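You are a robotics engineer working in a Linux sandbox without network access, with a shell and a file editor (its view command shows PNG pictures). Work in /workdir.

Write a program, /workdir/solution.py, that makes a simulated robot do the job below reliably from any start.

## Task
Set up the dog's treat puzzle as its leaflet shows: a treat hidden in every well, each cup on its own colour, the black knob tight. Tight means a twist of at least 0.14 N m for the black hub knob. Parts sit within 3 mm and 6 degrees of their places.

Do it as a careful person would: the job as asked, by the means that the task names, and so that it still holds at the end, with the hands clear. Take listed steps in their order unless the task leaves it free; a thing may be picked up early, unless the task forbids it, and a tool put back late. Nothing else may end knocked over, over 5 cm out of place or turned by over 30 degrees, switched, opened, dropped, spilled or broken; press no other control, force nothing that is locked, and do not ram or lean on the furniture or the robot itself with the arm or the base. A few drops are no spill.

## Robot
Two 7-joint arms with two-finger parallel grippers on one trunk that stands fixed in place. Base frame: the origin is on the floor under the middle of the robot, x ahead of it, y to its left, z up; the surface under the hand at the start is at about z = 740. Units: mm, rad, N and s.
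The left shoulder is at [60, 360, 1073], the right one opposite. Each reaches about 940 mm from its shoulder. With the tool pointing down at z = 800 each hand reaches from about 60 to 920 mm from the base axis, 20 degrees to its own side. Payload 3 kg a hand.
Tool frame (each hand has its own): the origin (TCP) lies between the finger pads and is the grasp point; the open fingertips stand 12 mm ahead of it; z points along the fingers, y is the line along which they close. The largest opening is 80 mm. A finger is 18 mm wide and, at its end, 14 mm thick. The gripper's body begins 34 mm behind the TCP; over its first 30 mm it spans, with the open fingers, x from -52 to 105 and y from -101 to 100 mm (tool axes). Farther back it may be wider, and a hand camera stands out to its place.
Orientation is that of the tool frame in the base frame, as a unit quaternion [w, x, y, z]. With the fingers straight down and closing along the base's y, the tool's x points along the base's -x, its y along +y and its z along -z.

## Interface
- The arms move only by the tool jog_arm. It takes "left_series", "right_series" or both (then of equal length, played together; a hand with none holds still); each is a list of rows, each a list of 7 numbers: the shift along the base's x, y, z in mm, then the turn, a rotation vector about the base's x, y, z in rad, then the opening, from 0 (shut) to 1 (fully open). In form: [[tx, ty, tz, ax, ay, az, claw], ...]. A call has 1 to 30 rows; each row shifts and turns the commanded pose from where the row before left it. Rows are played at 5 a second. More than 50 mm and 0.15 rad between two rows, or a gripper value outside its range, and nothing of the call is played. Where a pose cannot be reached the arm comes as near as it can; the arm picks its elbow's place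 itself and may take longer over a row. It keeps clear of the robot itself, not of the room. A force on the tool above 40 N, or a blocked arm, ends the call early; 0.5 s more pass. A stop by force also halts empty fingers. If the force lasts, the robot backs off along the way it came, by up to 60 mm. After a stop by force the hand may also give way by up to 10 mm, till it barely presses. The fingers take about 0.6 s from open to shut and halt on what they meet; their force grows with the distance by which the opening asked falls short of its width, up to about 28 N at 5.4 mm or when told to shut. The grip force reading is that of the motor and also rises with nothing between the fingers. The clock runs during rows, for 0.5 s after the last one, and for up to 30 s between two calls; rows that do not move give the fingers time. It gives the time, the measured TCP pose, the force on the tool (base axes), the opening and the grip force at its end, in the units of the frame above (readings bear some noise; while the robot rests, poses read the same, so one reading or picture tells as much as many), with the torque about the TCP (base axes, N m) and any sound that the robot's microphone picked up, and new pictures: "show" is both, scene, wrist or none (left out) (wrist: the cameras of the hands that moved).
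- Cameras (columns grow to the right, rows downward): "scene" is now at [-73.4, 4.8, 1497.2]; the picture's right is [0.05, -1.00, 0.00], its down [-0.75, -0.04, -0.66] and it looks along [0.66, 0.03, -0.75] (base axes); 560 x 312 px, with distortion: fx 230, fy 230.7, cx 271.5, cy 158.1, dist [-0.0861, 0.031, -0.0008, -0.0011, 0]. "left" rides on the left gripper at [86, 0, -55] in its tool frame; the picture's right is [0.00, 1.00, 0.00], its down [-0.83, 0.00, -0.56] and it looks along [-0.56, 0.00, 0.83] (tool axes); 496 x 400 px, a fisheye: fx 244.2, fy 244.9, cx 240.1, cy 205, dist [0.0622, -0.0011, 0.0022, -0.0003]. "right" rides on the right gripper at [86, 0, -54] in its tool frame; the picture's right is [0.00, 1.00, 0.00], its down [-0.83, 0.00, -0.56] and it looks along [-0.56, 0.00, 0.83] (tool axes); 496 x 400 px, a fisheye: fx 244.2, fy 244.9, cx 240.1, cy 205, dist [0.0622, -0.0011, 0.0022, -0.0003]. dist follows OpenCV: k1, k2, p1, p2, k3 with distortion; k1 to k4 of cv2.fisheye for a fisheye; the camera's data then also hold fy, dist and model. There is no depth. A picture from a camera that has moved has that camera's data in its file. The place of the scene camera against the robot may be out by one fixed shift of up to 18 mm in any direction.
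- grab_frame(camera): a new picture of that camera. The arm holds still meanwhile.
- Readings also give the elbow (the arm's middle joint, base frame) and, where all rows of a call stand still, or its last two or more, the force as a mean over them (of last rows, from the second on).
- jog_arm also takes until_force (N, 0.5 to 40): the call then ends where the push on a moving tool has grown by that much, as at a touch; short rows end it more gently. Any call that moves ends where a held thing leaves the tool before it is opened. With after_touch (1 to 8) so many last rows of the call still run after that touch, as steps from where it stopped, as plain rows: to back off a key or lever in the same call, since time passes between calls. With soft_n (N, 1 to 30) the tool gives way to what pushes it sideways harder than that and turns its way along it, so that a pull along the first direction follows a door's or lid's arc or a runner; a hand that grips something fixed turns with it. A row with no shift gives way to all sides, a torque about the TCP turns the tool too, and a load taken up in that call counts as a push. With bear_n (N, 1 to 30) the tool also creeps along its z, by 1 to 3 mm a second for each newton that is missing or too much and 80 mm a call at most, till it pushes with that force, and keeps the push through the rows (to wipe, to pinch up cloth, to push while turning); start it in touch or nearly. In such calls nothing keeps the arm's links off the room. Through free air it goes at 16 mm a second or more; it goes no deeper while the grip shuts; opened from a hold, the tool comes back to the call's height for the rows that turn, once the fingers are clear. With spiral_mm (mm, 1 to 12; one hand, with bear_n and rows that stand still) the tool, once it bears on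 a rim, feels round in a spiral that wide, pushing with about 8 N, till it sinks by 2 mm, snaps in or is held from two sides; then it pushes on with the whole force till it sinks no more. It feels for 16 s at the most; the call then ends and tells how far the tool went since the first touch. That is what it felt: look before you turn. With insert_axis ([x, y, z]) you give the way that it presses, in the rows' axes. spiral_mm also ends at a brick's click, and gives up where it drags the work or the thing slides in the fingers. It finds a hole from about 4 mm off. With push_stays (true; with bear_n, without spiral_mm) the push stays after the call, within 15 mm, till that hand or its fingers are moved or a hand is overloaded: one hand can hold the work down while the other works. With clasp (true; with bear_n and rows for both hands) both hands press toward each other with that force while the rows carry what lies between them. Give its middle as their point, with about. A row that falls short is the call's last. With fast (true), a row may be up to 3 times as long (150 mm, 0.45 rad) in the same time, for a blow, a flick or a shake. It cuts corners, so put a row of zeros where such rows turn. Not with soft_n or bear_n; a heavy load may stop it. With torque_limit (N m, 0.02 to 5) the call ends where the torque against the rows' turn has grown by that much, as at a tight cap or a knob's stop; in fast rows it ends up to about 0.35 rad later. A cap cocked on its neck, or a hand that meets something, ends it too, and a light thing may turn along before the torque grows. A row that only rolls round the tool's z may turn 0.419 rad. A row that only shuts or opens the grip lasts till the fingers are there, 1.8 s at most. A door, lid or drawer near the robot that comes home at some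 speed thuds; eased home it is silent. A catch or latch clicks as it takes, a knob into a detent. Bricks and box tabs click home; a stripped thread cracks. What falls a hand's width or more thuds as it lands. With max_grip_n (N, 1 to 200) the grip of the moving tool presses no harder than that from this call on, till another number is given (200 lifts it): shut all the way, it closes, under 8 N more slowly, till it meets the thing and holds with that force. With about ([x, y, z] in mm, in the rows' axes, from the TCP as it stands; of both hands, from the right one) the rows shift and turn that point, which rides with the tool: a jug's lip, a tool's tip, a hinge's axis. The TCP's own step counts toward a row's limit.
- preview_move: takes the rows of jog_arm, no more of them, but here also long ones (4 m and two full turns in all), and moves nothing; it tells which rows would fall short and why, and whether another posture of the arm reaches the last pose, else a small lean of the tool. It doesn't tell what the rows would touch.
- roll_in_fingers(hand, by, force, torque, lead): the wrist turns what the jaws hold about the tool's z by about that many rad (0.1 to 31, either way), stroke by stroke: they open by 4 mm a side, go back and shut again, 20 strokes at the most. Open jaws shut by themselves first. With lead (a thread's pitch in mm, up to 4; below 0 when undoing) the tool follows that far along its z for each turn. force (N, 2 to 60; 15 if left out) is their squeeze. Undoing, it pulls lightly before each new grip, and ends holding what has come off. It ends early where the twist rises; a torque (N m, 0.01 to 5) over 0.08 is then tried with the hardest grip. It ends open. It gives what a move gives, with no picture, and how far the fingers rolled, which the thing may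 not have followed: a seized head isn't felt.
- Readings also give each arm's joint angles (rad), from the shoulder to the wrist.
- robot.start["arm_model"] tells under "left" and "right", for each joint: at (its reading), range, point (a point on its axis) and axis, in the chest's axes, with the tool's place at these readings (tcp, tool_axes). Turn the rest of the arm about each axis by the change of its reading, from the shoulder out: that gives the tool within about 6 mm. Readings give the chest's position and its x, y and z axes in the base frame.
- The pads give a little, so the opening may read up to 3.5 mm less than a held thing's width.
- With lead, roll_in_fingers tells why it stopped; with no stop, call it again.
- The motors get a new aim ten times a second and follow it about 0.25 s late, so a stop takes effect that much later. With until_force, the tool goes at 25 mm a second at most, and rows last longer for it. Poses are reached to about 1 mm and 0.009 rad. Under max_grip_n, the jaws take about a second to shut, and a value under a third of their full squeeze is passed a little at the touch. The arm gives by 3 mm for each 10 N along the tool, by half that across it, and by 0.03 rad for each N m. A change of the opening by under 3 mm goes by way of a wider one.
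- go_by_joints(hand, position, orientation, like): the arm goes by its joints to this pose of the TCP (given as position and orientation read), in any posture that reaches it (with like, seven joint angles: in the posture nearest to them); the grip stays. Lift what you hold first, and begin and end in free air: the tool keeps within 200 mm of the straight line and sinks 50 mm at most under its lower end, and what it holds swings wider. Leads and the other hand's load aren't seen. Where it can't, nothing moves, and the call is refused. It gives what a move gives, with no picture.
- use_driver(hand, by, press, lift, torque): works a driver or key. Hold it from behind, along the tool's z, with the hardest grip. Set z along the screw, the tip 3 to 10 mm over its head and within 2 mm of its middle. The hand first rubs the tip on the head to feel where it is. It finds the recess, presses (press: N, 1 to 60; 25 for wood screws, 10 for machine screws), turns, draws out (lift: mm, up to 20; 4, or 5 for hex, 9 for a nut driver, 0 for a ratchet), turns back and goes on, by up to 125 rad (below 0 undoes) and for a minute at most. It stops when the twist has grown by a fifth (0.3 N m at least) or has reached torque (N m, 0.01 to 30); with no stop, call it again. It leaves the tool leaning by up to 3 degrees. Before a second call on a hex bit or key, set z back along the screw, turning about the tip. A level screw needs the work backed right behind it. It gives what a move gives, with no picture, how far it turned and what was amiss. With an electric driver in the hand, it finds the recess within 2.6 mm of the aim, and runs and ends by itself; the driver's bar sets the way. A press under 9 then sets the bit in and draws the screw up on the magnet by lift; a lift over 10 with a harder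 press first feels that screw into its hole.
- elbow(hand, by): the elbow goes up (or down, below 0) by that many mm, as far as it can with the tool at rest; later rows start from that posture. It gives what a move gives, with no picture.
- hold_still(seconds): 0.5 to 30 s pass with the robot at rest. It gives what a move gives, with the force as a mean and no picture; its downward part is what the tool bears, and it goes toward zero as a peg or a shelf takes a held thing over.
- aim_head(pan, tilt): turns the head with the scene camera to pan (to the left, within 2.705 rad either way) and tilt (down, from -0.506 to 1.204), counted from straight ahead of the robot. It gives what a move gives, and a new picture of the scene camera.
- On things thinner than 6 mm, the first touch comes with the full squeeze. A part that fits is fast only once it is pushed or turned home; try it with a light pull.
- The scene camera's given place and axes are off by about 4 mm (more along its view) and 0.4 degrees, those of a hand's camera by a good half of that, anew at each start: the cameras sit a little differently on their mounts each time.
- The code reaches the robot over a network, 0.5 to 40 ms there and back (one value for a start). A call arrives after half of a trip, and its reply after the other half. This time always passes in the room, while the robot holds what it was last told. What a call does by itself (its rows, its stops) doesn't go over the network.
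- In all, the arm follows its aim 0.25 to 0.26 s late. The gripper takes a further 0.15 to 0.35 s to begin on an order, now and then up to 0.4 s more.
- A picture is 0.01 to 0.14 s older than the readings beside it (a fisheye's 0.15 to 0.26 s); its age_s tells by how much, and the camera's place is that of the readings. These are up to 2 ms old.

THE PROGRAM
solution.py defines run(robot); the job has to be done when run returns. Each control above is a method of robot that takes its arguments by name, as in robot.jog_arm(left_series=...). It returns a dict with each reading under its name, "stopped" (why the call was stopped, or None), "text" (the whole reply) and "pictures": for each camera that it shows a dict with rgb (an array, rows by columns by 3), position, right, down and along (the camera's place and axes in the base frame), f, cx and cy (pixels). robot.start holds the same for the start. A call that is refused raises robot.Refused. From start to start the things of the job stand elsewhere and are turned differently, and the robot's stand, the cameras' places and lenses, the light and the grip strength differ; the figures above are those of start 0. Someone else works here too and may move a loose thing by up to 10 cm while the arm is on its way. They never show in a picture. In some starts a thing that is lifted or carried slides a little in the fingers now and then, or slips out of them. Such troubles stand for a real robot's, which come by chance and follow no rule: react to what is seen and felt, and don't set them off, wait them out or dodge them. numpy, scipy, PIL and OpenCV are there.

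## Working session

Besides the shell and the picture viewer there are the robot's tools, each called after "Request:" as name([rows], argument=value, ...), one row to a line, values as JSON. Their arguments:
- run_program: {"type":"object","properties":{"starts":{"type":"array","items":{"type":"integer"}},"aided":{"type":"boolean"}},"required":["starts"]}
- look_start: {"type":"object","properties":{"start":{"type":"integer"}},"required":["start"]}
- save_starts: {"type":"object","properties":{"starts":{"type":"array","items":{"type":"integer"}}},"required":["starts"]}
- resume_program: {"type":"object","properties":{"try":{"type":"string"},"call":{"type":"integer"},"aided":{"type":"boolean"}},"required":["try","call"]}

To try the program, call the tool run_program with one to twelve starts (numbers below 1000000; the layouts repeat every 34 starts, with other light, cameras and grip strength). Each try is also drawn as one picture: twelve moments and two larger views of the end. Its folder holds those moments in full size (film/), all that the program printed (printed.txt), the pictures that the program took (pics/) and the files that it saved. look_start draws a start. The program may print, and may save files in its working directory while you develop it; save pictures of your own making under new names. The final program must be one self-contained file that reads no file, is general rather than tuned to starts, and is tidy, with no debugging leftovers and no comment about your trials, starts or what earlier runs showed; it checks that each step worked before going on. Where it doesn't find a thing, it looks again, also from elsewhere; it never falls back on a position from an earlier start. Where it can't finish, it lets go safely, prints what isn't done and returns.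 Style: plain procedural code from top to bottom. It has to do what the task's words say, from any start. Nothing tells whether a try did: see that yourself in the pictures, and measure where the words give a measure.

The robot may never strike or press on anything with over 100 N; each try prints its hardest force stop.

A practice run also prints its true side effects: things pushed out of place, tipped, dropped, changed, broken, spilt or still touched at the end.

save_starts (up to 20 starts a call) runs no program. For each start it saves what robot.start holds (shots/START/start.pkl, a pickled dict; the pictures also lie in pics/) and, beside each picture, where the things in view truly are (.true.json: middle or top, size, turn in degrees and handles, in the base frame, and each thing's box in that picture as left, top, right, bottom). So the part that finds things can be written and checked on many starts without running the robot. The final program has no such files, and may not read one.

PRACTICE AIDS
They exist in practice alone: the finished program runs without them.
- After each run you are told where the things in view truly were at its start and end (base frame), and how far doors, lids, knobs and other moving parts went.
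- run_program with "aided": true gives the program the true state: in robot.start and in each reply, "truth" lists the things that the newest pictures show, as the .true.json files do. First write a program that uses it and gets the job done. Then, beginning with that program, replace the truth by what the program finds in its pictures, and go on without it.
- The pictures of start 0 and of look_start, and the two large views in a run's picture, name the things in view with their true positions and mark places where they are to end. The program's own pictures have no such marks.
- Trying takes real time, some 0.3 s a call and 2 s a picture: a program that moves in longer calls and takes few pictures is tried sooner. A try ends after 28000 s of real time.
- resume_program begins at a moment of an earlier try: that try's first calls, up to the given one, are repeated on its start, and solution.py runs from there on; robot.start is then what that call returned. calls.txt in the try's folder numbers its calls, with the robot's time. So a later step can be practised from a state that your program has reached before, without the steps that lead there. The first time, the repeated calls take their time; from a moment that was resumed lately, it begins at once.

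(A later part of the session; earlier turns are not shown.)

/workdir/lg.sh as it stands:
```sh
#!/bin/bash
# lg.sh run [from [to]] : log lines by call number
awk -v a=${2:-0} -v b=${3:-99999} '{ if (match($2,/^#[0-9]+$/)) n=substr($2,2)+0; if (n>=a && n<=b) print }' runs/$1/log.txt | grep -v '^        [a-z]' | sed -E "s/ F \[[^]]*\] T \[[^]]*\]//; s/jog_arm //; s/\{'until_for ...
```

```bash
cd /workdir && cat src/e_find.py src/f_survey.py
```

```text
# ---------------------------------------------------------------- finding the parts

AREA = dict(treat=(130, 1800), cover=(600, 9000), peg=(170, 2800), wheel=(3000, 22000), knob=(250, 2800),
            green=(600, 6000), yellow=(600, 6000), red=(600, 6000))  # of a part's patch in a picture, in mm2
ORIENTED = 'cover', 'wheel'
FIXED = 1e-4


def in_view(picture, point, radius):
    """Whether a ball lies wholly in the free part of a picture."""
    ring = point + radius * grid([-0.7, 0.7], [-0.7, 0.7], [0]) @ picture['pose'][1].T
    at = np.round(project(picture, np.vstack([ring, point]))).astype(int)
    inside = np.all(at >= 0) and np.all(at < picture['free'].shape[::-1])
    return bool(inside and picture['free'][at[:, 1], at[:, 0]].all())


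def table_behind(picture, point):
    """Whether a picture shows a tall part at this point against the table; a peg is lost against the grey floor."""
    return off_table(point + 35 * (point - picture['pose'][0]) / norm(point - picture['pose'][0])) < -7


def spots(picture, kind):
    """The rough places of the patches in a picture that may be loose parts of this kind."""
    alike = solids_of([part for part in S['parts'] if part['place'] and part['kind'] == kind])
    alike += [(leaflet()[0][0], block((0, 315), (-211, 211), [0]))]
    if kind == 'peg':
        alike += [(S['base'], piece) for piece in RAILS + [POST]]
    if kind == 'knob':
        alike += [(S['base'], lathe([(13, 0)], *at)) for at in WELLS]
    mask = ((cue(picture, kind) > 0.5) & picture['free'] & ~silhouette(picture, alike, 2)).astype(np.uint8)
    mask = cv2.morphologyEx(cv2.morphologyEx(mask, cv2.MORPH_CLOSE, np.ones((3, 3))), cv2.MORPH_OPEN, np.ones((4, 4)))
    _, _, stats, middles = cv2.connectedComponentsWithStats(mask)
    found = []
    for area, middle in zip(stats[1:, 4], middles[1:]):
        for level in (0, BOARD_Z, TABLE_Z):
            point = hit(picture, middle, S['bench'][0][2] + level + HEIGHT[kind] / 2)
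            if floor_at(point) > S['bench'][0][2] + level - 4:
                break
        area = area * (norm(point - picture['pose'][0]) / picture['f']) ** 2
        if off_table(point) < 12 and AREA[kind][0] < area < AREA[kind][1]:
            found.append(point)
    return found


def attitudes(kind):
    """Ways in which a part may stand, and ways in which it may lean or lie."""
    standing = [turn(Z * yaw * DEG) for yaw in ((0, 45, 90, 135) if kind in ORIENTED else (0,))]
    tilts = dict(treat=(45, 90), peg=(88, 180), wheel=(180,), cover=(110, 180)).get(kind, (35, 90, 180))
    fallen = [turn(Z * way * np.pi / 3) @ turn(Y * tilt * DEG) for tilt in tilts
              for way in range(3 if tilt == 180 or (kind, tilt) == ('treat', 90) else 6)]
    return standing, fallen


def stand(kind, pictures, point, R):
    """Fit a part that stands upright on whatever is under it."""
    spin = 0.5 if kind in ORIENTED else FIXED
    for reaches in ((9, 6, 4), (3, 2, 2)):
        point = np.array([*point[:2], floor_at(point) + HEIGHT[kind] / 2])
        (point, R), shares, _ = fit(pictures, MARKS[kind], (point, R), [10, 10, 0.5, FIXED, FIXED, spin], reaches)
    return (point, R), shares


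def doubt(kind, pose):
    """How unlikely it is that a part rests like this."""
    points, tilt = corners_of(kind, pose), tilt_of(pose) / DEG
    level = np.ptp(floor_at(pose[0] + 1.2 * (points - pose[0]))) == 0
    leaning = abs(wrap(tilt, 90)) > 9
    return (0.03 + 0.02 * max(0, abs(gap(points, boxed(ground()))) - 1.5) + 0.1 * (level and leaning)
            + 0.07 * (tilt < 7) + 0.08 * (tilt > 120 and kind != 'treat'))


def tidied(kind, pose):
    """A round part's pose with its y level; a treat with its top up or, if it lies, away from the board."""
    if kind in ORIENTED:
        return pose
    up = pose[1][:, 2]
    if kind == 'treat':
        up = up * np.sign(up[2] if abs(up[2]) > 0.25 else up @ X * (pose[0] - S['bench'][0]) @ X + 1e-9)
    way = np.arctan2(up[1], up[0]) if up[2] < 0.999 else 0
    return pose[0], turn(Z * way) @ turn(Y * np.arccos(np.clip(up[2], -1, 1)))


def measure(kind, pictures, point):
    """The pose of a part near a point, and for each picture the share of its outline that fits."""
    standing, fallen = attitudes(kind)
    pose, shares = max((stand(kind, pictures, point, R) for R in standing), key=lambda found: found[1].mean())
    if shares.mean() < (0.9 if len(pictures) > 1 else 0.7):
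        def merit(found):
            return found[1].mean() - doubt(kind, found[0])

        free = [10, 10, 10 if len(pictures) > 1 else 3] + [0.4] * 3
        starts = [pose] + [(point, R) for R in standing + fallen]
        tries = sorted((fit(pictures, MARKS[kind], start, free, (9, 6, 4, 3)) for start in starts), key=merit)
        best = max((fit(pictures, MARKS[kind], found[0], free, (3, 2, 2)) for found in tries[-3:]), key=merit)
        if merit(best) > shares.mean():
            pose, shares = best[:2]
    return tidied(kind, pose), shares


def filled(marks, pictures, pose):
    """The share of a part's patch in the pictures that has the part's colour."""
    (colour, shape, _), shares = marks[0], []
    for picture in pictures:
        patch = silhouette(picture, [(pose, piece) for piece in shape]) & picture['free']
        patch &= ~picture.get('hidden', ~patch)
        shares.append(cue(picture, colour)[patch].sum() / max(patch.sum(), 1))
    return np.mean(shares)


def crossing(pictures, points):
    """The point nearest to the lines from each picture's camera through its point."""
    A, b = 0.01 * np.eye(3), 0.01 * np.mean(points, 0)
    for picture, point in zip(pictures, points):
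        ray = (point - picture['pose'][0]) / norm(point - picture['pose'][0])
        across = np.eye(3) - np.outer(ray, ray)
        A, b = A + across, b + across @ point
    return np.linalg.solve(A, b)


def find_parts(pictures, middle, radius, kinds):
    """The loose parts that the pictures show within radius of middle, the best fitting first."""
    found = []
    for kind in kinds:
        seen = [(k, point) for k, picture in enumerate(pictures) for point in spots(picture, kind)
                if norm((point - middle)[:2]) < radius and in_view(picture, point, WIDTH[kind] / 2)]
        while seen:
            group = {}
            for k, point in sorted(seen, key=lambda entry: norm(entry[1] - seen[0][1])):
                if k not in group and norm(point - seen[0][1]) < 8 + 0.7 * WIDTH[kind]:
                    group[k] = point
            seen = [(k, point) for k, point in seen if group.get(k) is not point]
            point = crossing([pictures[k] for k in group], list(group.values()))
            views = [view for k, view in enumerate(pictures) if k in group or in_view(view, point, WIDTH[kind])]
            backed = [view for view in views if kind != 'peg' or table_behind(view, point)]
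            views = sorted(backed or views, key=lambda picture: norm(picture['pose'][0] - point))[:3]
            pose, shares = measure(kind, views, point)
            afloat, fill = gap(corners_of(kind, pose), boxed(ground())), filled(MARKS[kind], views, pose)
            if shares.mean() > 0.45 and fill > 0.45 and afloat > -9:
                found.append(dict(kind=kind, pose=shifted(pose, -Z * afloat * (abs(afloat) < 4)), place=None,
                                  score=shares.mean() + fill + 0.1 * min(len(views), 2),
                                  sure=len(views) > 1 and shares.min() > 0.45))
    parts = []
    for part in sorted(found, key=lambda part: -part['score']):
        if gap(part['pose'][0][None], boxed(solids_of(parts) + leaflet())) > 5:
            parts.append(part)
    return parts


# ---------------------------------------------------------------- the base and the survey

# Views of the base: the wrist's turn in degrees, the tool's lean, the distance, where in the picture.
BASE_VIEWS = ((45, 0, 260, 0.45), (100, 0, 190, 0.6), (20, 0.4, 210, 0.4), (-20, 0, 180, 0.5), (-80, 0, 190, 0.6),
              (-130, 0.3, 200, 0.5))
# Places over a hand's half of the table, for the first survey and for the next.
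TABLE_VIEWS = ((30, 200), (-140, 200), (-310, 200)), ((-20, 310), (-30, 70), (-220, 50), (-240, 310))


def base_from_above(picture):
    """The rough pose of the base: the blue patch of its size on a map of the deck's plane."""
    cell, corner = 3, np.array([250, -600, S['deck']])
    cells = corner + cell * np.stack([*np.mgrid[:270, :400], np.zeros((270, 400))], -1)
    if picture['model'] == 'fisheye':
        pixels = project(dict(picture, pose=given_pose(picture)), cells)
    else:
        lens = np.array([[picture['f'], 0, picture['cx']], [0, picture['fy'], picture['cy']], [0, 0, 1]])
        q = to_local(given_pose(picture), cells).reshape(-1, 3)
        pixels = cv2.projectPoints(q, np.zeros(3), np.zeros(3), lens, np.array(picture['dist']))[0].reshape(270, 400, 2)
    rgb = cv2.remap(picture['rgb'], pixels.astype(np.float32), None, cv2.INTER_LINEAR).astype(float) + 8
    blue = (rgb[..., 2] > 1.6 * rgb[..., 0]) & (rgb[..., 1] > rgb[..., 0]) & (rgb[..., 2] > 1.15 * rgb[..., 1])
    blue = cv2.morphologyEx(blue.astype(np.uint8), cv2.MORPH_OPEN, np.ones((2, 2)))
    blue = cv2.morphologyEx(blue, cv2.MORPH_CLOSE, np.ones((7, 7)))
    for contour in cv2.findContours(blue, cv2.RETR_EXTERNAL, cv2.CHAIN_APPROX_SIMPLE)[0]:
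        middle, sides, angle = cv2.minAreaRect(contour[:, 0, ::-1].astype(np.float32) * cell)
        if abs(min(sides) - 205) < 30 and abs(max(sides) - 252) < 30:
            return corner + [*middle, 0], turn(Z * wrap(angle * DEG, np.pi / 2))
    return None


def find_base(pictures):
    """The rough pose of the base, from these pictures or else from new ones of the head's camera."""
    for pose in filter(None, map(base_from_above, pictures)):
        return pose
    if S['working']:
        park(S['working'])
    for pan, tilt in ((0, 0.85), (0.3, 0.7), (-0.3, 0.7), (0, 1.1), (0, 0.55)):
        pose = base_from_above(S['robot'].aim_head(pan=pan, tilt=tilt)['pictures']['scene'])
        if pose:
            return pose
    raise Stuck('the base is not to be seen')


def views_of_base(hand):
    poses = [view_pose(hand, S['base'][0], span, wrist * SIDE[hand] * DEG, lean, (-aim, 0, 1))
             for wrist, lean, span, aim in BASE_VIEWS]
    return [picture for picture in (look_from(hand, pose) for pose in poses) if picture]


def views_of_table(hand):
    """Pictures of a hand's half of the table, from other places than at the last survey."""
    corner, pictures = to_world(S['bench'], [170, 330 * SIDE[hand], -20]), []
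    for _ in range(2):
        pictures += filter(None, [look_at(hand, corner, pictures, 230 - 30 * (S['surveys'] % 3))])
    for x in (130, -60, -250) if S['surveys'] else ():
        pictures += filter(None, [look_at(hand, to_world(S['bench'], [x, 420 * SIDE[hand], -14]), span=200)])
    for x, y in TABLE_VIEWS[S['surveys'] % 2]:
        pictures += filter(None, [look_from(hand, (to_world(S['bench'], [x, y * SIDE[hand], 200]), DOWN))])
    return pictures


def fit_mount(pictures, height_spread):
    """Fit the base's pose and a camera's mounting together. Returns the mounting's correction."""
    spread = [20, 20, height_spread, FIXED, FIXED, 0.1]
    rough = fit(pictures, BASE_MARKS, S['base'], spread, (12, 8, 5))[0]
    pose, shares, mount = fit(pictures, BASE_MARKS, rough, spread, (8, 5, 3, 2, 2), mount_spread=[3] * 3 + [0.006] * 3)
    if len(pictures) < 3 or np.percentile(shares, 25) < 0.5:
        raise Stuck("the base's outline doesn't fit the pictures")
    S['base'] = pose
    if norm(pose[0] - S['bench'][0]) < 28:
        S['bench'] = pose
    return mount


def touch_deck(hand):
    """The height of the deck, felt with shut fingers on a bare spot."""
    spot = to_world(S['base'], [-35, 45 * SIDE[hand], 22]), S['base'][1] @ DOWN
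    touched = travel(hand, spot, 0) and not nudge(hand, -16 * Z, 0.8, until_force=2)
    height = tool(hand)[0][2] - 12.4
    nudge(hand, 20 * Z)
    if not touched or abs(height - S['base'][0][2]) > 3.5:
        raise Stuck('the deck is not where the pictures show it')
    return height


def ring_of(colour, pictures):
    """Where on the base the ring of this colour is."""
    def share(at):
        top = to_world(S['base'], lathe([(16, 6)], *at)[0])
        return sum(cv2.remap(cue(picture, colour), project(picture, top)[None].astype(np.float32), None, 1).sum()
                   for picture in pictures)

    return max(RING_WELLS, key=share)


def calibrate():
    """Measure the base, its rings and the mounting of both hand cameras. Returns pictures of the whole table."""
    hands = sorted(HANDS, key=lambda hand: SIDE[hand] * S['base'][0][1])
    S['working'], of_base, of_table, mounts = hands[1], {}, {}, {}
    for hand in hands:
        of_base[hand] = views_of_base(hand)
        fit_mount(of_base[hand], 8)
        of_table[hand] = views_of_table(hand)
    S['deck'] = touch_deck(hands[1])
    S['base'] = np.array([*S['base'][0][:2], S['deck']]), S['base'][1]
    for hand in hands:
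        mounts[hand] = fit_mount(of_base[hand] + of_table[hand][-3:-1], FIXED)
        for picture in of_base[hand] + of_table[hand]:
            picture['pose'] = compose(picture['pose'], mounts[hand])
    rings = {colour: ring_of(colour, of_base['left'] + of_base['right']) for colour in CUPS}
    if len(set(rings.values())) < len(CUPS):
        raise Stuck("the rings' colours can't be told apart")
    S.update(mount=mounts, rings=rings)
    return of_table['left'] + of_table['right']


def get_bearings():
    """Find the base, calibrate on it and find the parts."""
    S['bench'] = S['base'] = find_base([S['reading']['pictures'][name] for name in ('left', 'right', 'scene')])
    for tries_left in (2, 1, 0):
        try:
            return update(calibrate(), S['bench'][0], np.inf)
        except Stuck:
            if not tries_left:
                raise
            S['base'] = find_base([])


def move_base(pose):
    """Note the base's new pose; the parts that are set go with it."""
    for part in S['parts']:
        if part['place']:
            part['pose'] = compose(pose, compose(inverse(S['base']), part['pose']))
    S['base'] = pose


def follow_base(pictures):
    """Correct the pose of the base, which stands loose. Returns whether it is about where it was."""
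    views = []
    for picture in pictures:
        held = S['held'][picture['hand']]
        things = S['parts'] + ([dict(kind=held[0], pose=compose(picture['tool'], held[1]))] if held else [])
        views.append(dict(picture, hidden=silhouette(picture, solids_of(things), 3)))
    tries = [fit(views, BASE_MARKS, S['base'], [reaches[0]] * 2 + [FIXED] * 3 + [reaches[0] / 200], reaches)
             for reaches in ((5, 3, 2, 2), (18, 12, 8, 5, 3, 2, 2))]
    pose, shares, _ = max(tries, key=lambda found: found[1].sum())
    fits = shares.sum() > 0.5 * len(pictures)
    if fits:
        move_base(pose)
    return fits


def locate_base(hand):
    """Find the base afresh, wherever it has been moved."""
    pictures = two_views(hand, S['base'][0], 240)
    if not follow_base(pictures):
        move_base(find_base(pictures))
        if not follow_base(two_views(hand, S['base'][0], 240)):
            raise Stuck("the base's outline doesn't fit the pictures")


def loose(kind):
    return [part for part in S['parts'] if part['kind'] == kind and not part['place']]


def wanted(kind):
    """How many parts of a kind are not yet set."""
    return COUNT[kind] - sum(1 for part in S['parts'] if part['kind'] == kind and part['place'])


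def forget(part):
    S['parts'] = [other for other in S['parts'] if other is not part]


def update(pictures, middle, radius):
    """Bring what is known of the loose parts round a point up to date."""
    found = find_parts(pictures, middle, radius, [kind for kind in SHAPE if wanted(kind)])
    taken = boxed(solids_of(found) + leaflet())
    for part in [part for part in S['parts'] if not part['place']]:
        at = part['pose'][0]
        views = [picture for picture in pictures if in_view(picture, at, WIDTH[part['kind']] / 2)
                 and norm(picture['pose'][0] - at) < 400]
        if gap(at[None], taken) < 5 or len(views) > 1 and filled(MARKS[part['kind']], views, part['pose']) < 0.2:
            forget(part)
    for part in found:
        if len(loose(part['kind'])) < wanted(part['kind']) or part['score'] > 1.65:
            S['parts'].append(part)


def survey():
    """Look over the whole table again."""
    S['surveys'] += 1
    hands = sorted(HANDS, key=lambda hand: hand != S['working'])
    update([picture for hand in hands for picture in views_of_table(hand)], S['bench'][0], np.inf)


def nearest_hand(point):
    """The hand to look at a point with."""
    return min(HANDS, key=lambda hand: norm(point - shoulder(hand)) - 100 * (hand == S['working']))


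def two_views(hand, point, span=170):
    pictures = []
    for _ in range(2):
        pictures += filter(None, [look_at(hand, point, pictures, span)])
    return pictures


def inspect(hand, part):
    """Measure a part and its neighbours from two sides. Returns the part as it is now, and the pictures."""
    point, pictures = part['pose'][0], two_views(hand, part['pose'][0])
    for _ in range(3):
        update(pictures[-2:], point, 125)
        there = [other for other in loose(part['kind']) if norm(other['pose'][0] - point) < 20]
        if not there:
            return None, pictures
        if there[0] is not part and there[0].get('sure'):
            return there[0], pictures[-2:]
        pictures += filter(None, [look_at(hand, point, pictures)])
    forget(there[0])
    return None, pictures
```

```bash
cd /workdir && grep -n "bring peg" runs/024_start200/log.txt | head -20; W=200 ./lg.sh 024_start200 560 700 | head -90
```

```text
145: 588.9 #449 bring peg [12 95  6] barred 0
162: 621.5 #481 bring peg [12 95  6] barred 0
172: 682.5 #518 bring peg [ 12 -95   6] barred 0
182: 755.3 #545 bring peg [ 12 -95   6] barred 0
207: 814.0 #585 bring peg [ 12 -95   6] barred 0
211: 841.1 #591 bring peg [ 12 -95   6] barred 0
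215: 875.5 #597 bring peg [ 12 -95   6] barred 0
219: 909.7 #603 bring peg [ 12 -95   6] barred 0
223: 950.9 #612 bring peg [ 12 -95   6] barred 0
227: 990.1 #621 bring peg [ 12 -95   6] barred 0
231:1024.5 #627 bring peg [ 12 -95   6] barred 0
235:1064.9 #636 bring peg [ 12 -95   6] barred 0
239:1099.2 #642 bring peg [ 12 -95   6] barred 0
243:1133.6 #648 bring peg [ 12 -95   6] barred 0
259:1255.6 #725 bring peg [ 12 -95   6] barred 0
312:1517.3 #856 bring peg [ 12 -95   6] barred 0
337:1619.2 #917 bring peg [ 12 -95   6] barred 1
339:1635.6 #924 bring peg [ 12 -95   6] barred 1
#564 swing_elbow -> right 3 [1.76, 1.13, -1.04, 2.06, 0.53, 0.69, -1.61] got [1.812, 0.99, -1.133, 2.103, 0.384, 0.754, -1.583]
#566 check_hold -> ([ 7.6 0. 15.3] l53 y0.0) pitch-52.5 err[-10.8 -7.3 -0.7] t41 y-161.0 [6] [8] [9] [7]
#566 follow_base -> True [705.7 3.2 775.9] y-0.39 [77]
#567 > uf5 [ 5.9 -97.8 44.9] w 21.4 TOUCH 
#567 lower -> 17.6 ([ 12.7 -93.8 12. ] l0 y29.6) xy[-0.3 -0.3]
#570 > uf4 [ 5.8 -97.9 44.6] w 21.4 TOUCH 
#570 lower -> 17.3 ([ 12.7 -93.8 12. ] l0 y29.6) xy[-0.4 -0.3]
#571 > {'bear_n': 5, 'spiral_mm': 2.5, 'insert_axis': [0, 0, -1]} [ 3.6 -100. 37.9] w 0.0 | STOP the right tool went since the first touch: [-2.0, -2.2, -6.5] / stopped in row 3 (right hand): the held
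#571 insert -> INSERT FAILED
#571 look_for_lost right
#571 unwind right ([ 3.6 -100. 37.9] l53 y30.1) [0.983, 0.857, -0.611, 1.803, 2.566, 0.457, -2.231]
#579 unwind -> right ([-287.7 -300.2 476.4] l0 y-0.3) [-0.112, -0.621, 0.197, 2.183, 0.112, 1.564, 0.054]
#585 update -> 
#585 look_for_lost -> None
#585 bring peg [ 12 -95 6] barred 0
#585 make_plan -> NONE
#591 inspect -> right peg([ 12. -88.5 16.7] l41 y-88.3) s1.81 err[-0.6 0.4 -1.4] t138 y55.0
#591 make_plan -> NONE
#591 bring peg [ 12 -95 6] barred 0
#591 make_plan -> NONE
#597 inspect -> right peg([ 12.6 -88.5 16.6] l40 y-89.2) s1.81 err[-0. 0.5 -1.5] t138 y55.0
#597 make_plan -> NONE
#597 bring peg [ 12 -95 6] barred 0
#597 make_plan -> NONE
#603 inspect -> right peg([ 12.1 -88.8 16.2] l39 y-86.8) s1.71 err[-0.5 0.1 -1.9] t138 y55.0
#603 make_plan -> NONE
#603 bring peg [ 12 -95 6] barred 0
#603 make_plan -> NONE
#612 inspect -> right peg([ 12.3 -88.2 16.6] l42 y-90.0) s1.81 err[-0.3 0.7 -1.5] t138 y55.0
#612 make_plan -> NONE
#612 bring peg [ 12 -95 6] barred 0
#612 make_plan -> NONE
#621 inspect -> right peg([ 12.5 -88.5 15.8] l42 y-90.1) s1.79 err[-0.1 0.4 -2.3] t138 y55.0
#621 make_plan -> NONE
#621 bring peg [ 12 -95 6] barred 0
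#621 make_plan -> NONE
#627 inspect -> right peg([ 12.8 -89.1 16.5] l34 y-88.9) s1.71 err[ 0.2 -0.1 -1.6] t138 y55.0
#627 make_plan -> NONE
#627 bring peg [ 12 -95 6] barred 0
#627 make_plan -> NONE
#636 inspect -> right peg([ 12.5 -88.5 16. ] l42 y-89.8) s1.76 err[-0.1 0.5 -2.1] t138 y55.0
#636 make_plan -> NONE
#636 bring peg [ 12 -95 6] barred 0
#636 make_plan -> NONE
#642 inspect -> right peg([ 12.5 -89.2 17.2] l37 y-89.1) s1.76 err[-0.1 -0.2 -0.9] t138 y55.0
#642 make_plan -> NONE
#642 bring peg [ 12 -95 6] barred 0
#642 make_plan -> NONE
#648 inspect -> right peg([ 12.4 -88.7 16. ] l42 y-89.2) s1.78 err[-0.2 0.2 -2.1] t138 y55.0
#648 make_plan -> NONE
#648 bring peg [ 12 -95 6] barred 0
#648 make_plan -> NONE
#663 inspect -> right GONE peg([ 12.4 -88.7 16. ] l42 y-89.2) s1.78 err[-0.2 0.2 -2.1] t138 y55.0
#663 search peg
#663 survey
#679 swing_elbow -> right 2 [-0.12, 0.43, -0.02, 2.04, 0.01, 0.67, -2.02] got [-0.143, 0.435, -0.002, 2.033, -0.003, 0.672, -2.005]
```

```bash
cd /workdir && W=200 ./lg.sh 024_start200 780 930 | head -90
```

```text
#786 update -> 
#786 survey -> None
#792 follow_base -> True [704. 2. 775.9] y0.16 [78 81]
#792 offset_of -> peg ([ 2.7 -0.5 1.6] l1 y0.0) [63 37] fill0.98 goal-true err[ -0.7 -6. -12.1] t138 y55.0
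#792 review
#798 follow_base -> True [704.2 1.8 775.9] y0.05 [84 78]
#798 offset_of -> treat ([-1. 3.3 -0.9] l1 y0.0) [74 79] fill0.88 goal-true err[ 0.1 -2.2 -0.1] t0 y170.0
#798 offset_of -> treat ([-2.1 -0.6 -0.5] l1 y0.0) [72 68] fill0.93 goal-true err[ 1.2 0.8 -0.1] t0 y-105.0
#798 offset_of -> treat ([-0.7 -0.6 -1. ] l1 y-0.0) [53 68] fill0.59 goal-true err[-0.4 0.8 -0.1] t0 y144.0
#798 offset_of -> treat ([-0.1 0.6 -0.6] l0 y0.0) [82 70] fill0.85 goal-true err[-0.5 -0.2 -0.1] t0 y-22.0
#798 offset_of -> treat ([ 0.5 -0.2 -2.4] l0 y-0.0) [64 41] fill0.57 goal-true err[-0.8 -0.1 -0.1] t0 y-34.0
#798 offset_of -> cover ([ 0.3 0.6 -0.2] l0 y0.5) [0 0] fill0.92 goal-true err[-1.9 -0.1 -0.1] t0 y-90.0
#798 offset_of -> cover ([ 0.6 0.9 -1. ] l0 y-2.9) [0 0] fill0.92 goal-true err[-0.7 -0.1 -0.1] t0 y90.0
#798 offset_of -> peg ([-0.2 0.2 1.4] l0 y-0.0) [97 96] fill0.96 goal-true err[-0.9 -0.1 -0.1] t0 y-60.0
#798 offset_of -> peg None [31 21] fill0.96 goal-true err[ -0.7 -6.1 -12.1] t138 y55.0
#804 follow_base -> True [703.9 1.4 775.9] y0.18 [79 64]
#804 offset_of -> peg None [46 5] fill0.96 goal-true err[ -0.8 -6.6 -12.1] t138 y55.0
#804 unwind left ([ -75.7 -114.1 76. ] l40 y-124.8) [0.803, 0.773, -0.239, 1.794, -0.757, -0.164, -0.696]
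#812 unwind -> left ([-286.9 296.3 475.8] l0 y0.0) [-0.12, -0.618, 0.202, 2.182, 0.119, 1.566, 0.045]
#815 follow_base -> True [704. 1.5 775.9] y-0.07 [62 71]
#815 offset_of -> peg ([-0.4 -1.5 5. ] l1 y0.0) [38 63] fill0.87 goal-true err[ -1.2 -6.5 -12.1] t138 y55.0
#815 reseat [12 -95 6] [-0.4 -1.5 5. ]
#824 > uf4 [ 11.3 -95.1 28.2] w 20.8 TOUCH 
#824 lower -> 3.7 ([ 11.4 -95.4 6. ] l0 y-0.1) xy[-0.1 0.2]
#826 > uf4 [ 11.2 -95.1 28.6] w 20.8 TOUCH 
#826 lower -> 4.1 ([ 11.4 -95.4 6. ] l0 y-0.1) xy[-0.2 0.4]
#827 > {'bear_n': 5, 'spiral_mm': 2.5, 'insert_axis': [0, 0, -1]} [ 10.2 -94.9 27.8] w 21.1 | STOP the right tool went since the first touch: [-1.3, 0.2, -0.7] / stopped in row 3 (right hand): it sank
#827 insert -> INSERT FAILED
#835 follow_base -> True [704.9 2.5 775.9] y0.01 [85 68]
#835 offset_of -> peg ([-0.8 0.4 6. ] l1 y-0.0) [74 82] fill0.98 goal-true err[ -0.1 0.5 -15.1] t177 y63.0
#838 follow_base -> True [705.3 2.8 775.9] y-0.11 [68 82]
#838 offset_of -> peg ([ 0. -0.2 4.9] l1 y-0.0) [83 52] fill1.00 goal-true err[ 0.1 0.7 -15.1] t177 y63.0
#838 reseat [12 -95 6] [ 0. -0.2 4.9]
#845 > uf4 [ 12.4 -94.5 28.2] w 20.8 TOUCH 
#845 lower -> 3.7 ([ 12.7 -94.2 6. ] l0 y-0.1) xy[-0.3 -0.3]
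#847 > uf4 [ 12.4 -94.5 27.9] w 20.8 TOUCH 
#847 lower -> 3.4 ([ 12.7 -94.2 6. ] l0 y-0.1) xy[-0.4 -0.3]
#848 > {'bear_n': 5, 'spiral_mm': 2.5, 'insert_axis': [0, 0, -1]} [ 12. -95. 28.1] w 20.8 | STOP the right tool went since the first touch: [-0.6, -0.7, 0.2] / stopped in row 3 (right hand): it sank a
#848 insert -> INSERT FAILED
#856 follow_base -> True [705. 2.5 775.9] y-0.02 [86 70]
#856 offset_of -> peg ([-0.8 0.4 5.8] l1 y-0.0) [78 80] fill0.98 goal-true err[ 0. 0.5 -15.1] t178 y63.0
#856 check -> NOT SET peg (12, -95, 6)
#856 bring peg [ 12 -95 6] barred 0
#856 make_plan -> right ([ 12.2 -93.6 24.9] l2 y20.8) o41 None
#862 inspect -> right peg([ 12.7 -94.1 17.8] l2 y-62.5) s1.98 err[ 0.1 0.8 -3.3] t178 y63.0
#862 make_plan -> right ([ 10.6 -91.7 23.8] l2 y132.5) o41 None
#865 still_there -> [-0.3 0.1 0.4] err[-0.2 0.9 -2.9] t178 y63.0 [96 59 76] fill0.96
#867 > uf3 [ 9.6 -91.8 24.1] w 40.8 TOUCH 
#869 pick -> True w20.9 [peg ([3.3 0. 6. ] l0 y-165.0)]
#869 turn_over right
#870 unwind left ([-285.5 294.1 475.6] l0 y0.0) [-0.136, -0.613, 0.218, 2.176, 0.126, 1.567, 0.044]
#878 unwind -> left ([-263.3 -2.2 204.5] l90 y134.6) [0.087, 0.187, 0.332, 2.512, 1.927, 1.349, -0.38]
#878 unwind right ([-264.5 -235. 144.8] l0 y-0.2) [0.051, -0.178, 0.286, 2.716, 0.084, 0.593, 0.267]
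#886 unwind -> right ([-262.6 -103.2 206.9] l90 y134.3) [0.033, 0.105, 0.117, 2.611, 1.705, 1.497, -1.944]
#886 take_over left right
#894 take_over -> 21.9 37.0 [peg ([ 0. 0. 17.5] l0 y75.0)]
#894 unwind right ([-263.1 -102.7 207. ] l90 y134.5) [0.031, 0.11, 0.117, 2.611, 1.707, 1.506, -1.948]
#902 unwind -> right ([-287.7 -300.4 476.8] l0 y-0.2) [-0.117, -0.62, 0.199, 2.182, 0.115, 1.567, 0.049]
#902 unwind left ([-265.7 -10.1 204.5] l90 y135.1) [0.099, 0.187, 0.342, 2.506, 1.941, 1.33, -0.389]
#910 unwind -> left ([-263.8 231.5 144.3] l0 y0.1) [-0.01, -0.176, 0.347, 2.71, 0.11, 0.599, 0.244]
#910 turn_over -> left
#910 put_away left ([ 12.6 -94.4 6. ] l0 y-0.0) ([ 12.7 -94.1 17.8] l2 y-62.5)
#911 put_down left ([-160.3 199.8 -5. ] l0 y-135.0) ([-160.3 199.8 -5. ] l0 y0.0)
#913 check_hold -> ([-0.1 0.1 20.6] l0 y75.0) pitch0.1 err[ 0.4 -0. -0.1] t1 y-81.0 [56] [77] [77] [77]
#915 > uf2 [-160.4 199.9 15.4] w 21.9 TOUCH 
#915 lower -> -0.2 ([-160.3 199.8 -5. ] l0 y-135.0) xy[-0.1 0.1]
#917 put_away -> None
#917 bring peg [ 12 -95 6] barred 1
#924 inspect -> right GONE peg([-160.3 199.8 -5. ] l0 y0.0) s0.00 err[ 5.1 30.7 10.9] t87 y-18.0
#924 bring peg [ 12 -95 6] barred 1
```

```bash
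cd /workdir && W=220 ./lg.sh 024_start200 449 566 | head -90; cat runs/024_start200/calls.txt | sed -n '548,572p' | cut -c1-200
```

```text
#449 follow_base -> True [704.4 2. 775.9] y0.08 [86 81]
#449 offset_of -> treat ([-0.7 3.8 -0.2] l1 y0.0) [78 81] fill0.86 goal-true err[ 0.3 -2. -0.1] t0 y170.0
#449 offset_of -> treat ([-1.7 -0.7 -0.7] l1 y0.0) [83 62] fill0.93 goal-true err[ 1.4 1. -0.1] t0 y-105.0
#449 offset_of -> treat ([-2.5 -0.8 0.7] l1 y-0.0) [43 61] fill0.64 goal-true err[-0.2 0.9 -0.1] t0 y144.0
#449 offset_of -> treat ([ 0.1 0.5 -0.8] l1 y0.0) [83 72] fill0.83 goal-true err[-0.3 -0.1 -0.1] t0 y-22.0
#449 offset_of -> treat ([-0.6 -0.2 -2. ] l0 y-0.0) [67 28] fill0.51 goal-true err[-0.6 0.1 -0.1] t0 y-34.0
#449 offset_of -> cover ([0.4 0.6 0.1] l0 y0.7) [0 0] fill0.97 goal-true err[-1.8 0. -0.1] t0 y-90.0
#449 offset_of -> cover ([-0.6 1.3 -0.2] l2 y2.0) [0 0] fill0.97 goal-true err[-0.5 0. -0.1] t0 y90.0
#449 bring peg [12 95 6] barred 0
#455 inspect -> left peg([-248.3 -218.2 -14.1] l0 y0.0) s1.97 err[-0.9 -0.3 -0.2] t0 y-147.0
#455 make_plan -> left ([-248.3 -218.2 3.4] l0 y-105.0) o41 None
#458 still_there -> [-0. 0. 0.3] err[-0.9 -0.3 0.2] t0 y-147.0 [85 83 90] fill0.84
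#463 pick -> True w22.1 [peg ([ 0.4 0. 17.7] l0 y-105.0)]
#475 > {} [-98.3 -35.7 87.4] w 0.2 | STOP stopped in row 13 (left hand): the held thing left the tool; the commanded pose is now the measured one
#475 travel -> FAILED left ([12.2 94.8 86.7] l0 y-29.9) ([-98.3 -35.7 87.4] l0 y-61.2) [0.419, 0.646, 0.236, 1.709, -0.19, 0.81, -0.328]
#475 look_for_lost left
#481 update -> 
#481 look_for_lost -> None
#481 bring peg [12 95 6] barred 0
#488 inspect -> right peg([ 165.9 -288.7 -14. ] l0 y0.0) s2.09 err[ 0.3 0.2 -0.1] t0 y-30.0
#488 make_plan -> right ([ 164.5 -289.5 3.3] l15 y30.0) o41 None
#491 still_there -> [0.1 0.1 0.7] err[0.4 0.4 0.6] t0 y-30.0 [91 91 83] fill0.98
#497 pick -> True w21.9 [peg ([ 3. 0. 17.5] l15 y30.0)]
#503 check_hold -> ([ 2.8 0.2 17.1] l15 y30.0) pitch-15.0 err[0.3 0.1 0.9] t1 y-59.0 [48] [48] [48] [14]
#503 follow_base -> True [705.9 2.7 775.9] y0.12 [76]
#510 lower -> 0.7 ([13.3 95.8 9. ] l0 y-29.9) xy[-0.9 0.5]
#518 follow_base -> True [704.8 2.7 775.9] y-0.01 [86 85]
#518 offset_of -> peg ([-0.2 0.3 1.8] l1 y-0.0) [94 98] fill0.99 goal-true err[-0.2 0.7 -0.1] t0 y-60.0
#518 bring peg [ 12 -95 6] barred 0
#518 make_plan -> right ([-146.8 -85.4 -8.7] l2 y54.1) o41 [([-159.9 -80.2 -15.7] l90 y120.0) [-90 90]]
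#524 inspect -> right peg([-153.8 -94. -15.9] l89 y55.0) s1.94 err[ 0.6 1.9 -0. ] t87 y168.0
#524 make_plan -> right ([-147.2 -84.7 -9.8] l1 y55.0) o41 [([-159.9 -80.2 -15.7] l90 y120.0) [-90 90]]
#527 still_there -> [-0. -0.3 -0.3] err[ 0.6 1.6 -0.3] t87 y168.0 [81 79 77] fill0.94
#532 pick -> True w21.5 [peg ([10.9 0. 6.3] l90 y0.0)]
#533 put_down right ([-159.9 -80.2 -15.7] l90 y120.0) ([-159.9 -80.2 -15.7] l90 y120.0)
#535 check_hold -> ([10.8 -0.4 5.9] l91 y-0.2) pitch-89.0 err[-0.6 1.9 0.1] t86 y-118.0 [80] [74] [74] [16]
#542 lower -> 0.6 ([-159.9 -80.2 -15.7] l90 y120.0) xy[0.4 0.4]
#543 > uf2 [-165.3 -70.3 -10.4] w 21.5 TOUCH 
#545 bring peg [ 12 -95 6] barred 0
#551 inspect -> right peg([-160.3 -79.9 -16. ] l89 y120.5) s1.88 err[-0.9 2.1 -0.1] t87 y-130.0
#551 make_plan -> right ([-168. -66.9 -8.5] l37 y120.5) o41 None
#554 still_there -> [ 0.7 -0.4 -0.6] err[-0.3 1.6 -0.7] t87 y-130.0 [76 70 78] fill0.93
#558 pick -> True w22.1 [peg ([ 7.6 0. 15.3] l52 y-0.0)]
#564 swing_elbow -> right 3 [1.76, 1.13, -1.04, 2.06, 0.53, 0.69, -1.61] got [1.812, 0.99, -1.133, 2.103, 0.384, 0.754, -1.583]
#566 check_hold -> ([ 7.6 0. 15.3] l53 y0.0) pitch-52.5 err[-10.8 -7.3 -0.7] t41 y-161.0 [6] [8] [9] [7]
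#566 follow_base -> True [705.7 3.2 775.9] y-0.39 [77]
548 758.4 s grab_frame
549 758.7 s preview_move
550 760.9 s jog_arm
551 760.9 s grab_frame
552 764.0 s preview_move
553 767.6 s jog_arm
554 767.6 s grab_frame
555 769.5 s jog_arm
556 771.6 s jog_arm
557 772.7 s jog_arm
558 774.2 s jog_arm
559 774.4 s preview_move
560 774.5 s preview_move
561 775.5 s jog_arm
562 776.3 s go_by_joints
563 777.5 s go_by_joints
564 778.8 s go_by_joints
565 783.9 s jog_arm
566 783.9 s grab_frame
567 787.3 s jog_arm
568 788.0 s jog_arm
569 789.0 s jog_arm
570 790.4 s jog_arm
571 796.6 s jog_arm
572 797.7 s jog_arm
```

```bash
cd /workdir && W=260 ./lg.sh 024_start206 700 760 | head -60; sed -n '708,722p' runs/024_start206/calls.txt | cut -c1-250; grep -h "roll_in_fingers" runs/024_*/log.txt | grep "'by': 3," | cut -c1-420
```

```text
#700 inspect -> right knob([-160.5 -199.3 -18.5] l0 y0.0) s1.98 err[-0.5 0.2 0.5] t0 y-114.0
#700 make_plan -> right ([-160.5 -199.3 -11.5] l0 y75.0) o48 None
#703 still_there -> [-0. -0.1 -0.3] err[-0.5 0.1 0.2] t0 y-114.0 [98 93 95] fill0.88
#710 pick -> True w28.5 [knob ([0.1 0. 7.6] l0 y75.0)]
#713 check_hold -> ([-0. 0.3 7.6] l0 y75.0) pitch-0.2 err[-0.7 -0.1 0. ] t0 y-115.0 [66] [65] [62] [2]
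#713 follow_base -> True [703.6 51.2 776. ] y0.13 [79]
#717 > uf4 [-1.7 -1. 44.3] w 28.5 TOUCH 
#717 lower -> -0.3 ([-1.5 -0.3 37. ] l0 y0.1) xy[-0.6 -0.6]
#717 screw_home right [0 0 30] 7.0
#718 > roll_in_fingers {'hand': 'right', 'by': 3, 'force': 20, 'torque': 0.2, 'lead': 1.2} [-5.2 -1.8 47.7] w 0.1 | STOP fingers rolled: 2.793 / strokes: 2 / stopped: the grip shut on nothing
#726 follow_base -> True [702.9 51. 776. ] y-0.03 [76 78]
#726 offset_of -> knob None [0 5] fill0.88 goal-true err[46.9 15. 14. ] t143 y125.0
#729 follow_base -> True [703. 51. 776.] y-0.05 [78 76]
#729 offset_of -> knob None [ 8 14] fill0.88 goal-true err[47. 15. 14.] t143 y125.0
#732 follow_base -> True [702.9 51. 776. ] y-0.12 [76 72]
#732 offset_of -> knob None [8 7] fill0.88 goal-true err[46.9 15. 14. ] t143 y125.0
#735 follow_base -> True [702.8 50.9 776. ] y-0.13 [72 82]
#735 offset_of -> knob None [7 0] fill0.88 goal-true err[46.8 14.9 14. ] t143 y125.0
#738 follow_base -> True [703.1 50.8 776. ] y-0.05 [83 79]
#738 offset_of -> knob None [ 0 15] fill0.88 goal-true err[47.1 14.8 14. ] t143 y125.0
#738 check -> NOT SET knob (0, 0, 30)
#738 bring knob [ 0. 0. 37.] barred 0
#738 make_plan -> left ([-55.8 -18.7 18.6] l38 y-150.5) o48 None
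#746 inspect -> left knob([-48.3 -15.4 13. ] l37 y30.8) s1.88 err[ 0.7 0.1 -3. ] t143 y125.0
#746 make_plan -> left ([-53.3 -18.4 19.4] l22 y-149.2) o48 None
#749 still_there -> [-0.5 -0.3 0.9] err[ 0.2 -0.3 -2. ] t143 y125.0 [62 81 81] fill0.86
#756 pick -> True w29.0 [knob ([3.3 0. 7.7] l15 y180.0)]
#756 turn_over left
#757 unwind right ([-291.2 -350.7 479.3] l0 y0.5) [0.257, -0.609, -0.061, 2.176, -0.035, 1.574, 0.201]
708 925.0 s jog_arm
709 926.6 s jog_arm
710 928.1 s jog_arm
711 928.2 s preview_move
712 931.7 s jog_arm
713 931.7 s grab_frame
714 933.5 s jog_arm
715 934.5 s jog_arm
716 935.4 s jog_arm
717 937.4 s jog_arm
718 959.0 s roll_in_fingers
719 960.3 s jog_arm
720 961.6 s jog_arm
721 961.9 s preview_move
722 963.9 s jog_arm
 972.5 #694  > roll_in_fingers {'hand': 'right', 'by': 3, 'force': 20, 'torque': 0.2, 'lead': 1.2} [-0.4  0.  42.9] F [0.5, 0.3, -0.5] T [0.04, -0.01, 0.01] w 44.6 | None fingers rolled: 3.002 / strokes: 3
 969.5 #688  > roll_in_fingers {'hand': 'left', 'by': 3, 'force': 20, 'torque': 0.2, 'lead': 1.2} [-0.8  0.6 44.1] F [0.7, 0.1, -0.9] T [0.02, -0.01, -0.02] w 44.4 | None fingers rolled: 3.002 / strokes: 3
 850.7 #641  > roll_in_fingers {'hand': 'left', 'by': 3, 'force': 20, 'torque': 0.2, 'lead': 1.2} [-0.5 -1.9 42.9] F [0.2, 0.8, 0.1] T [0.01, 0.0, 0.01] w 44.4 | None fingers rolled: 3.002 / strokes: 3
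 804.1 #611  > roll_in_fingers {'hand': 'left', 'by': 3, 'force': 20, 'torque': 0.2, 'lead': 1.2} [-2.2  0.  49.6] F [-0.4, 0.1, -0.3] T [-0.03, -0.04, -0.01] w 44.0 | None fingers rolled: 3.002 / strokes: 2
 850.8 #654  > roll_in_fingers {'hand': 'left', 'by': 3, 'force': 20, 'torque': 0.2, 'lead': 1.2} [-0.1  0.1 43.6] F [1.0, 0.9, -1.1] T [0.0, 0.02, -0.01] w 43.8 | None fingers rolled: 3.002 / strokes: 3
 838.4 #618  > roll_in_fingers {'hand': 'left', 'by': 3, 'force': 20, 'torque': 0.2, 'lead': 1.2} [-0.1  0.3 43.2] F [0.4, -0.1, 1.1] T [0.01, 0.01, 0.02] w 45.8 | None fingers rolled: 3.002 / strokes: 3
 805.0 #610  > roll_in_fingers {'hand': 'right', 'by': 3, 'force': 20, 'torque': 0.2, 'lead': 1.2} [-0.9  0.4 44. ] F [-0.5, 0.5, 0.2] T [0.03, -0.02, -0.01] w 43.2 | None fingers rolled: 3.002 / strokes: 3
 777.9 #605  > roll_in_fingers {'hand': 'left', 'by': 3, 'force': 20, 'torque': 0.2, 'lead': 1.2} [ 0.2  0.  45.2] F [-0.7, -0.4, 0.3] T [-0.02, -0.01, -0.03] w 45.6 | None fingers rolled: 3.002 / strokes: 3
1832.4 #1045  > roll_in_fingers {'hand': 'right', 'by': 3, 'force': 20, 'torque': 0.2, 'lead': 1.2} [-0.2 -0.6 43.6] F [1.0, -0.2, 0.2] T [-0.01, 0.01, 0.04] w 45.8 | None fingers rolled: 3.002 / strokes: 3
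 815.4 #621  > roll_in_fingers {'hand': 'left', 'by': 3, 'force': 20, 'torque': 0.2, 'lead': 1.2} [ 0.   0.6 43.2] F [-1.0, -0.2, 0.3] T [0.01, 0.0, 0.03] w 43.1 | None fingers rolled: 3.002 / strokes: 3
 875.9 #631  > roll_in_fingers {'hand': 'left', 'by': 3, 'force': 20, 'torque': 0.2, 'lead': 1.2} [-0.8  0.5 43.7] F [-0.2, 0.8, -0.2] T [0.02, 0.02, 0.01] w 44.8 | None fingers rolled: 3.002 / strokes: 3
 959.0 #718  > roll_in_fingers {'hand': 'right', 'by': 3, 'force': 20, 'torque': 0.2, 'lead': 1.2} [-5.2 -1.8 47.7] F [0.1, 0.7, -0.1] T [0.01, -0.01, 0.01] w 0.1 | STOP fingers rolled: 2.793 / strokes: 2 / stopped: the grip shut on nothing
1126.0 #827  > roll_in_fingers {'hand': 'right', 'by': 3, 'force': 20, 'torque': 0.2, 'lead': 1.2} [-1.5 -0.5 42.8] F [0.2, -0.1, -0.3] T [-0.02, 0.0, 0.02] w 43.2 | None fingers rolled: 3.002 / strokes: 3
```

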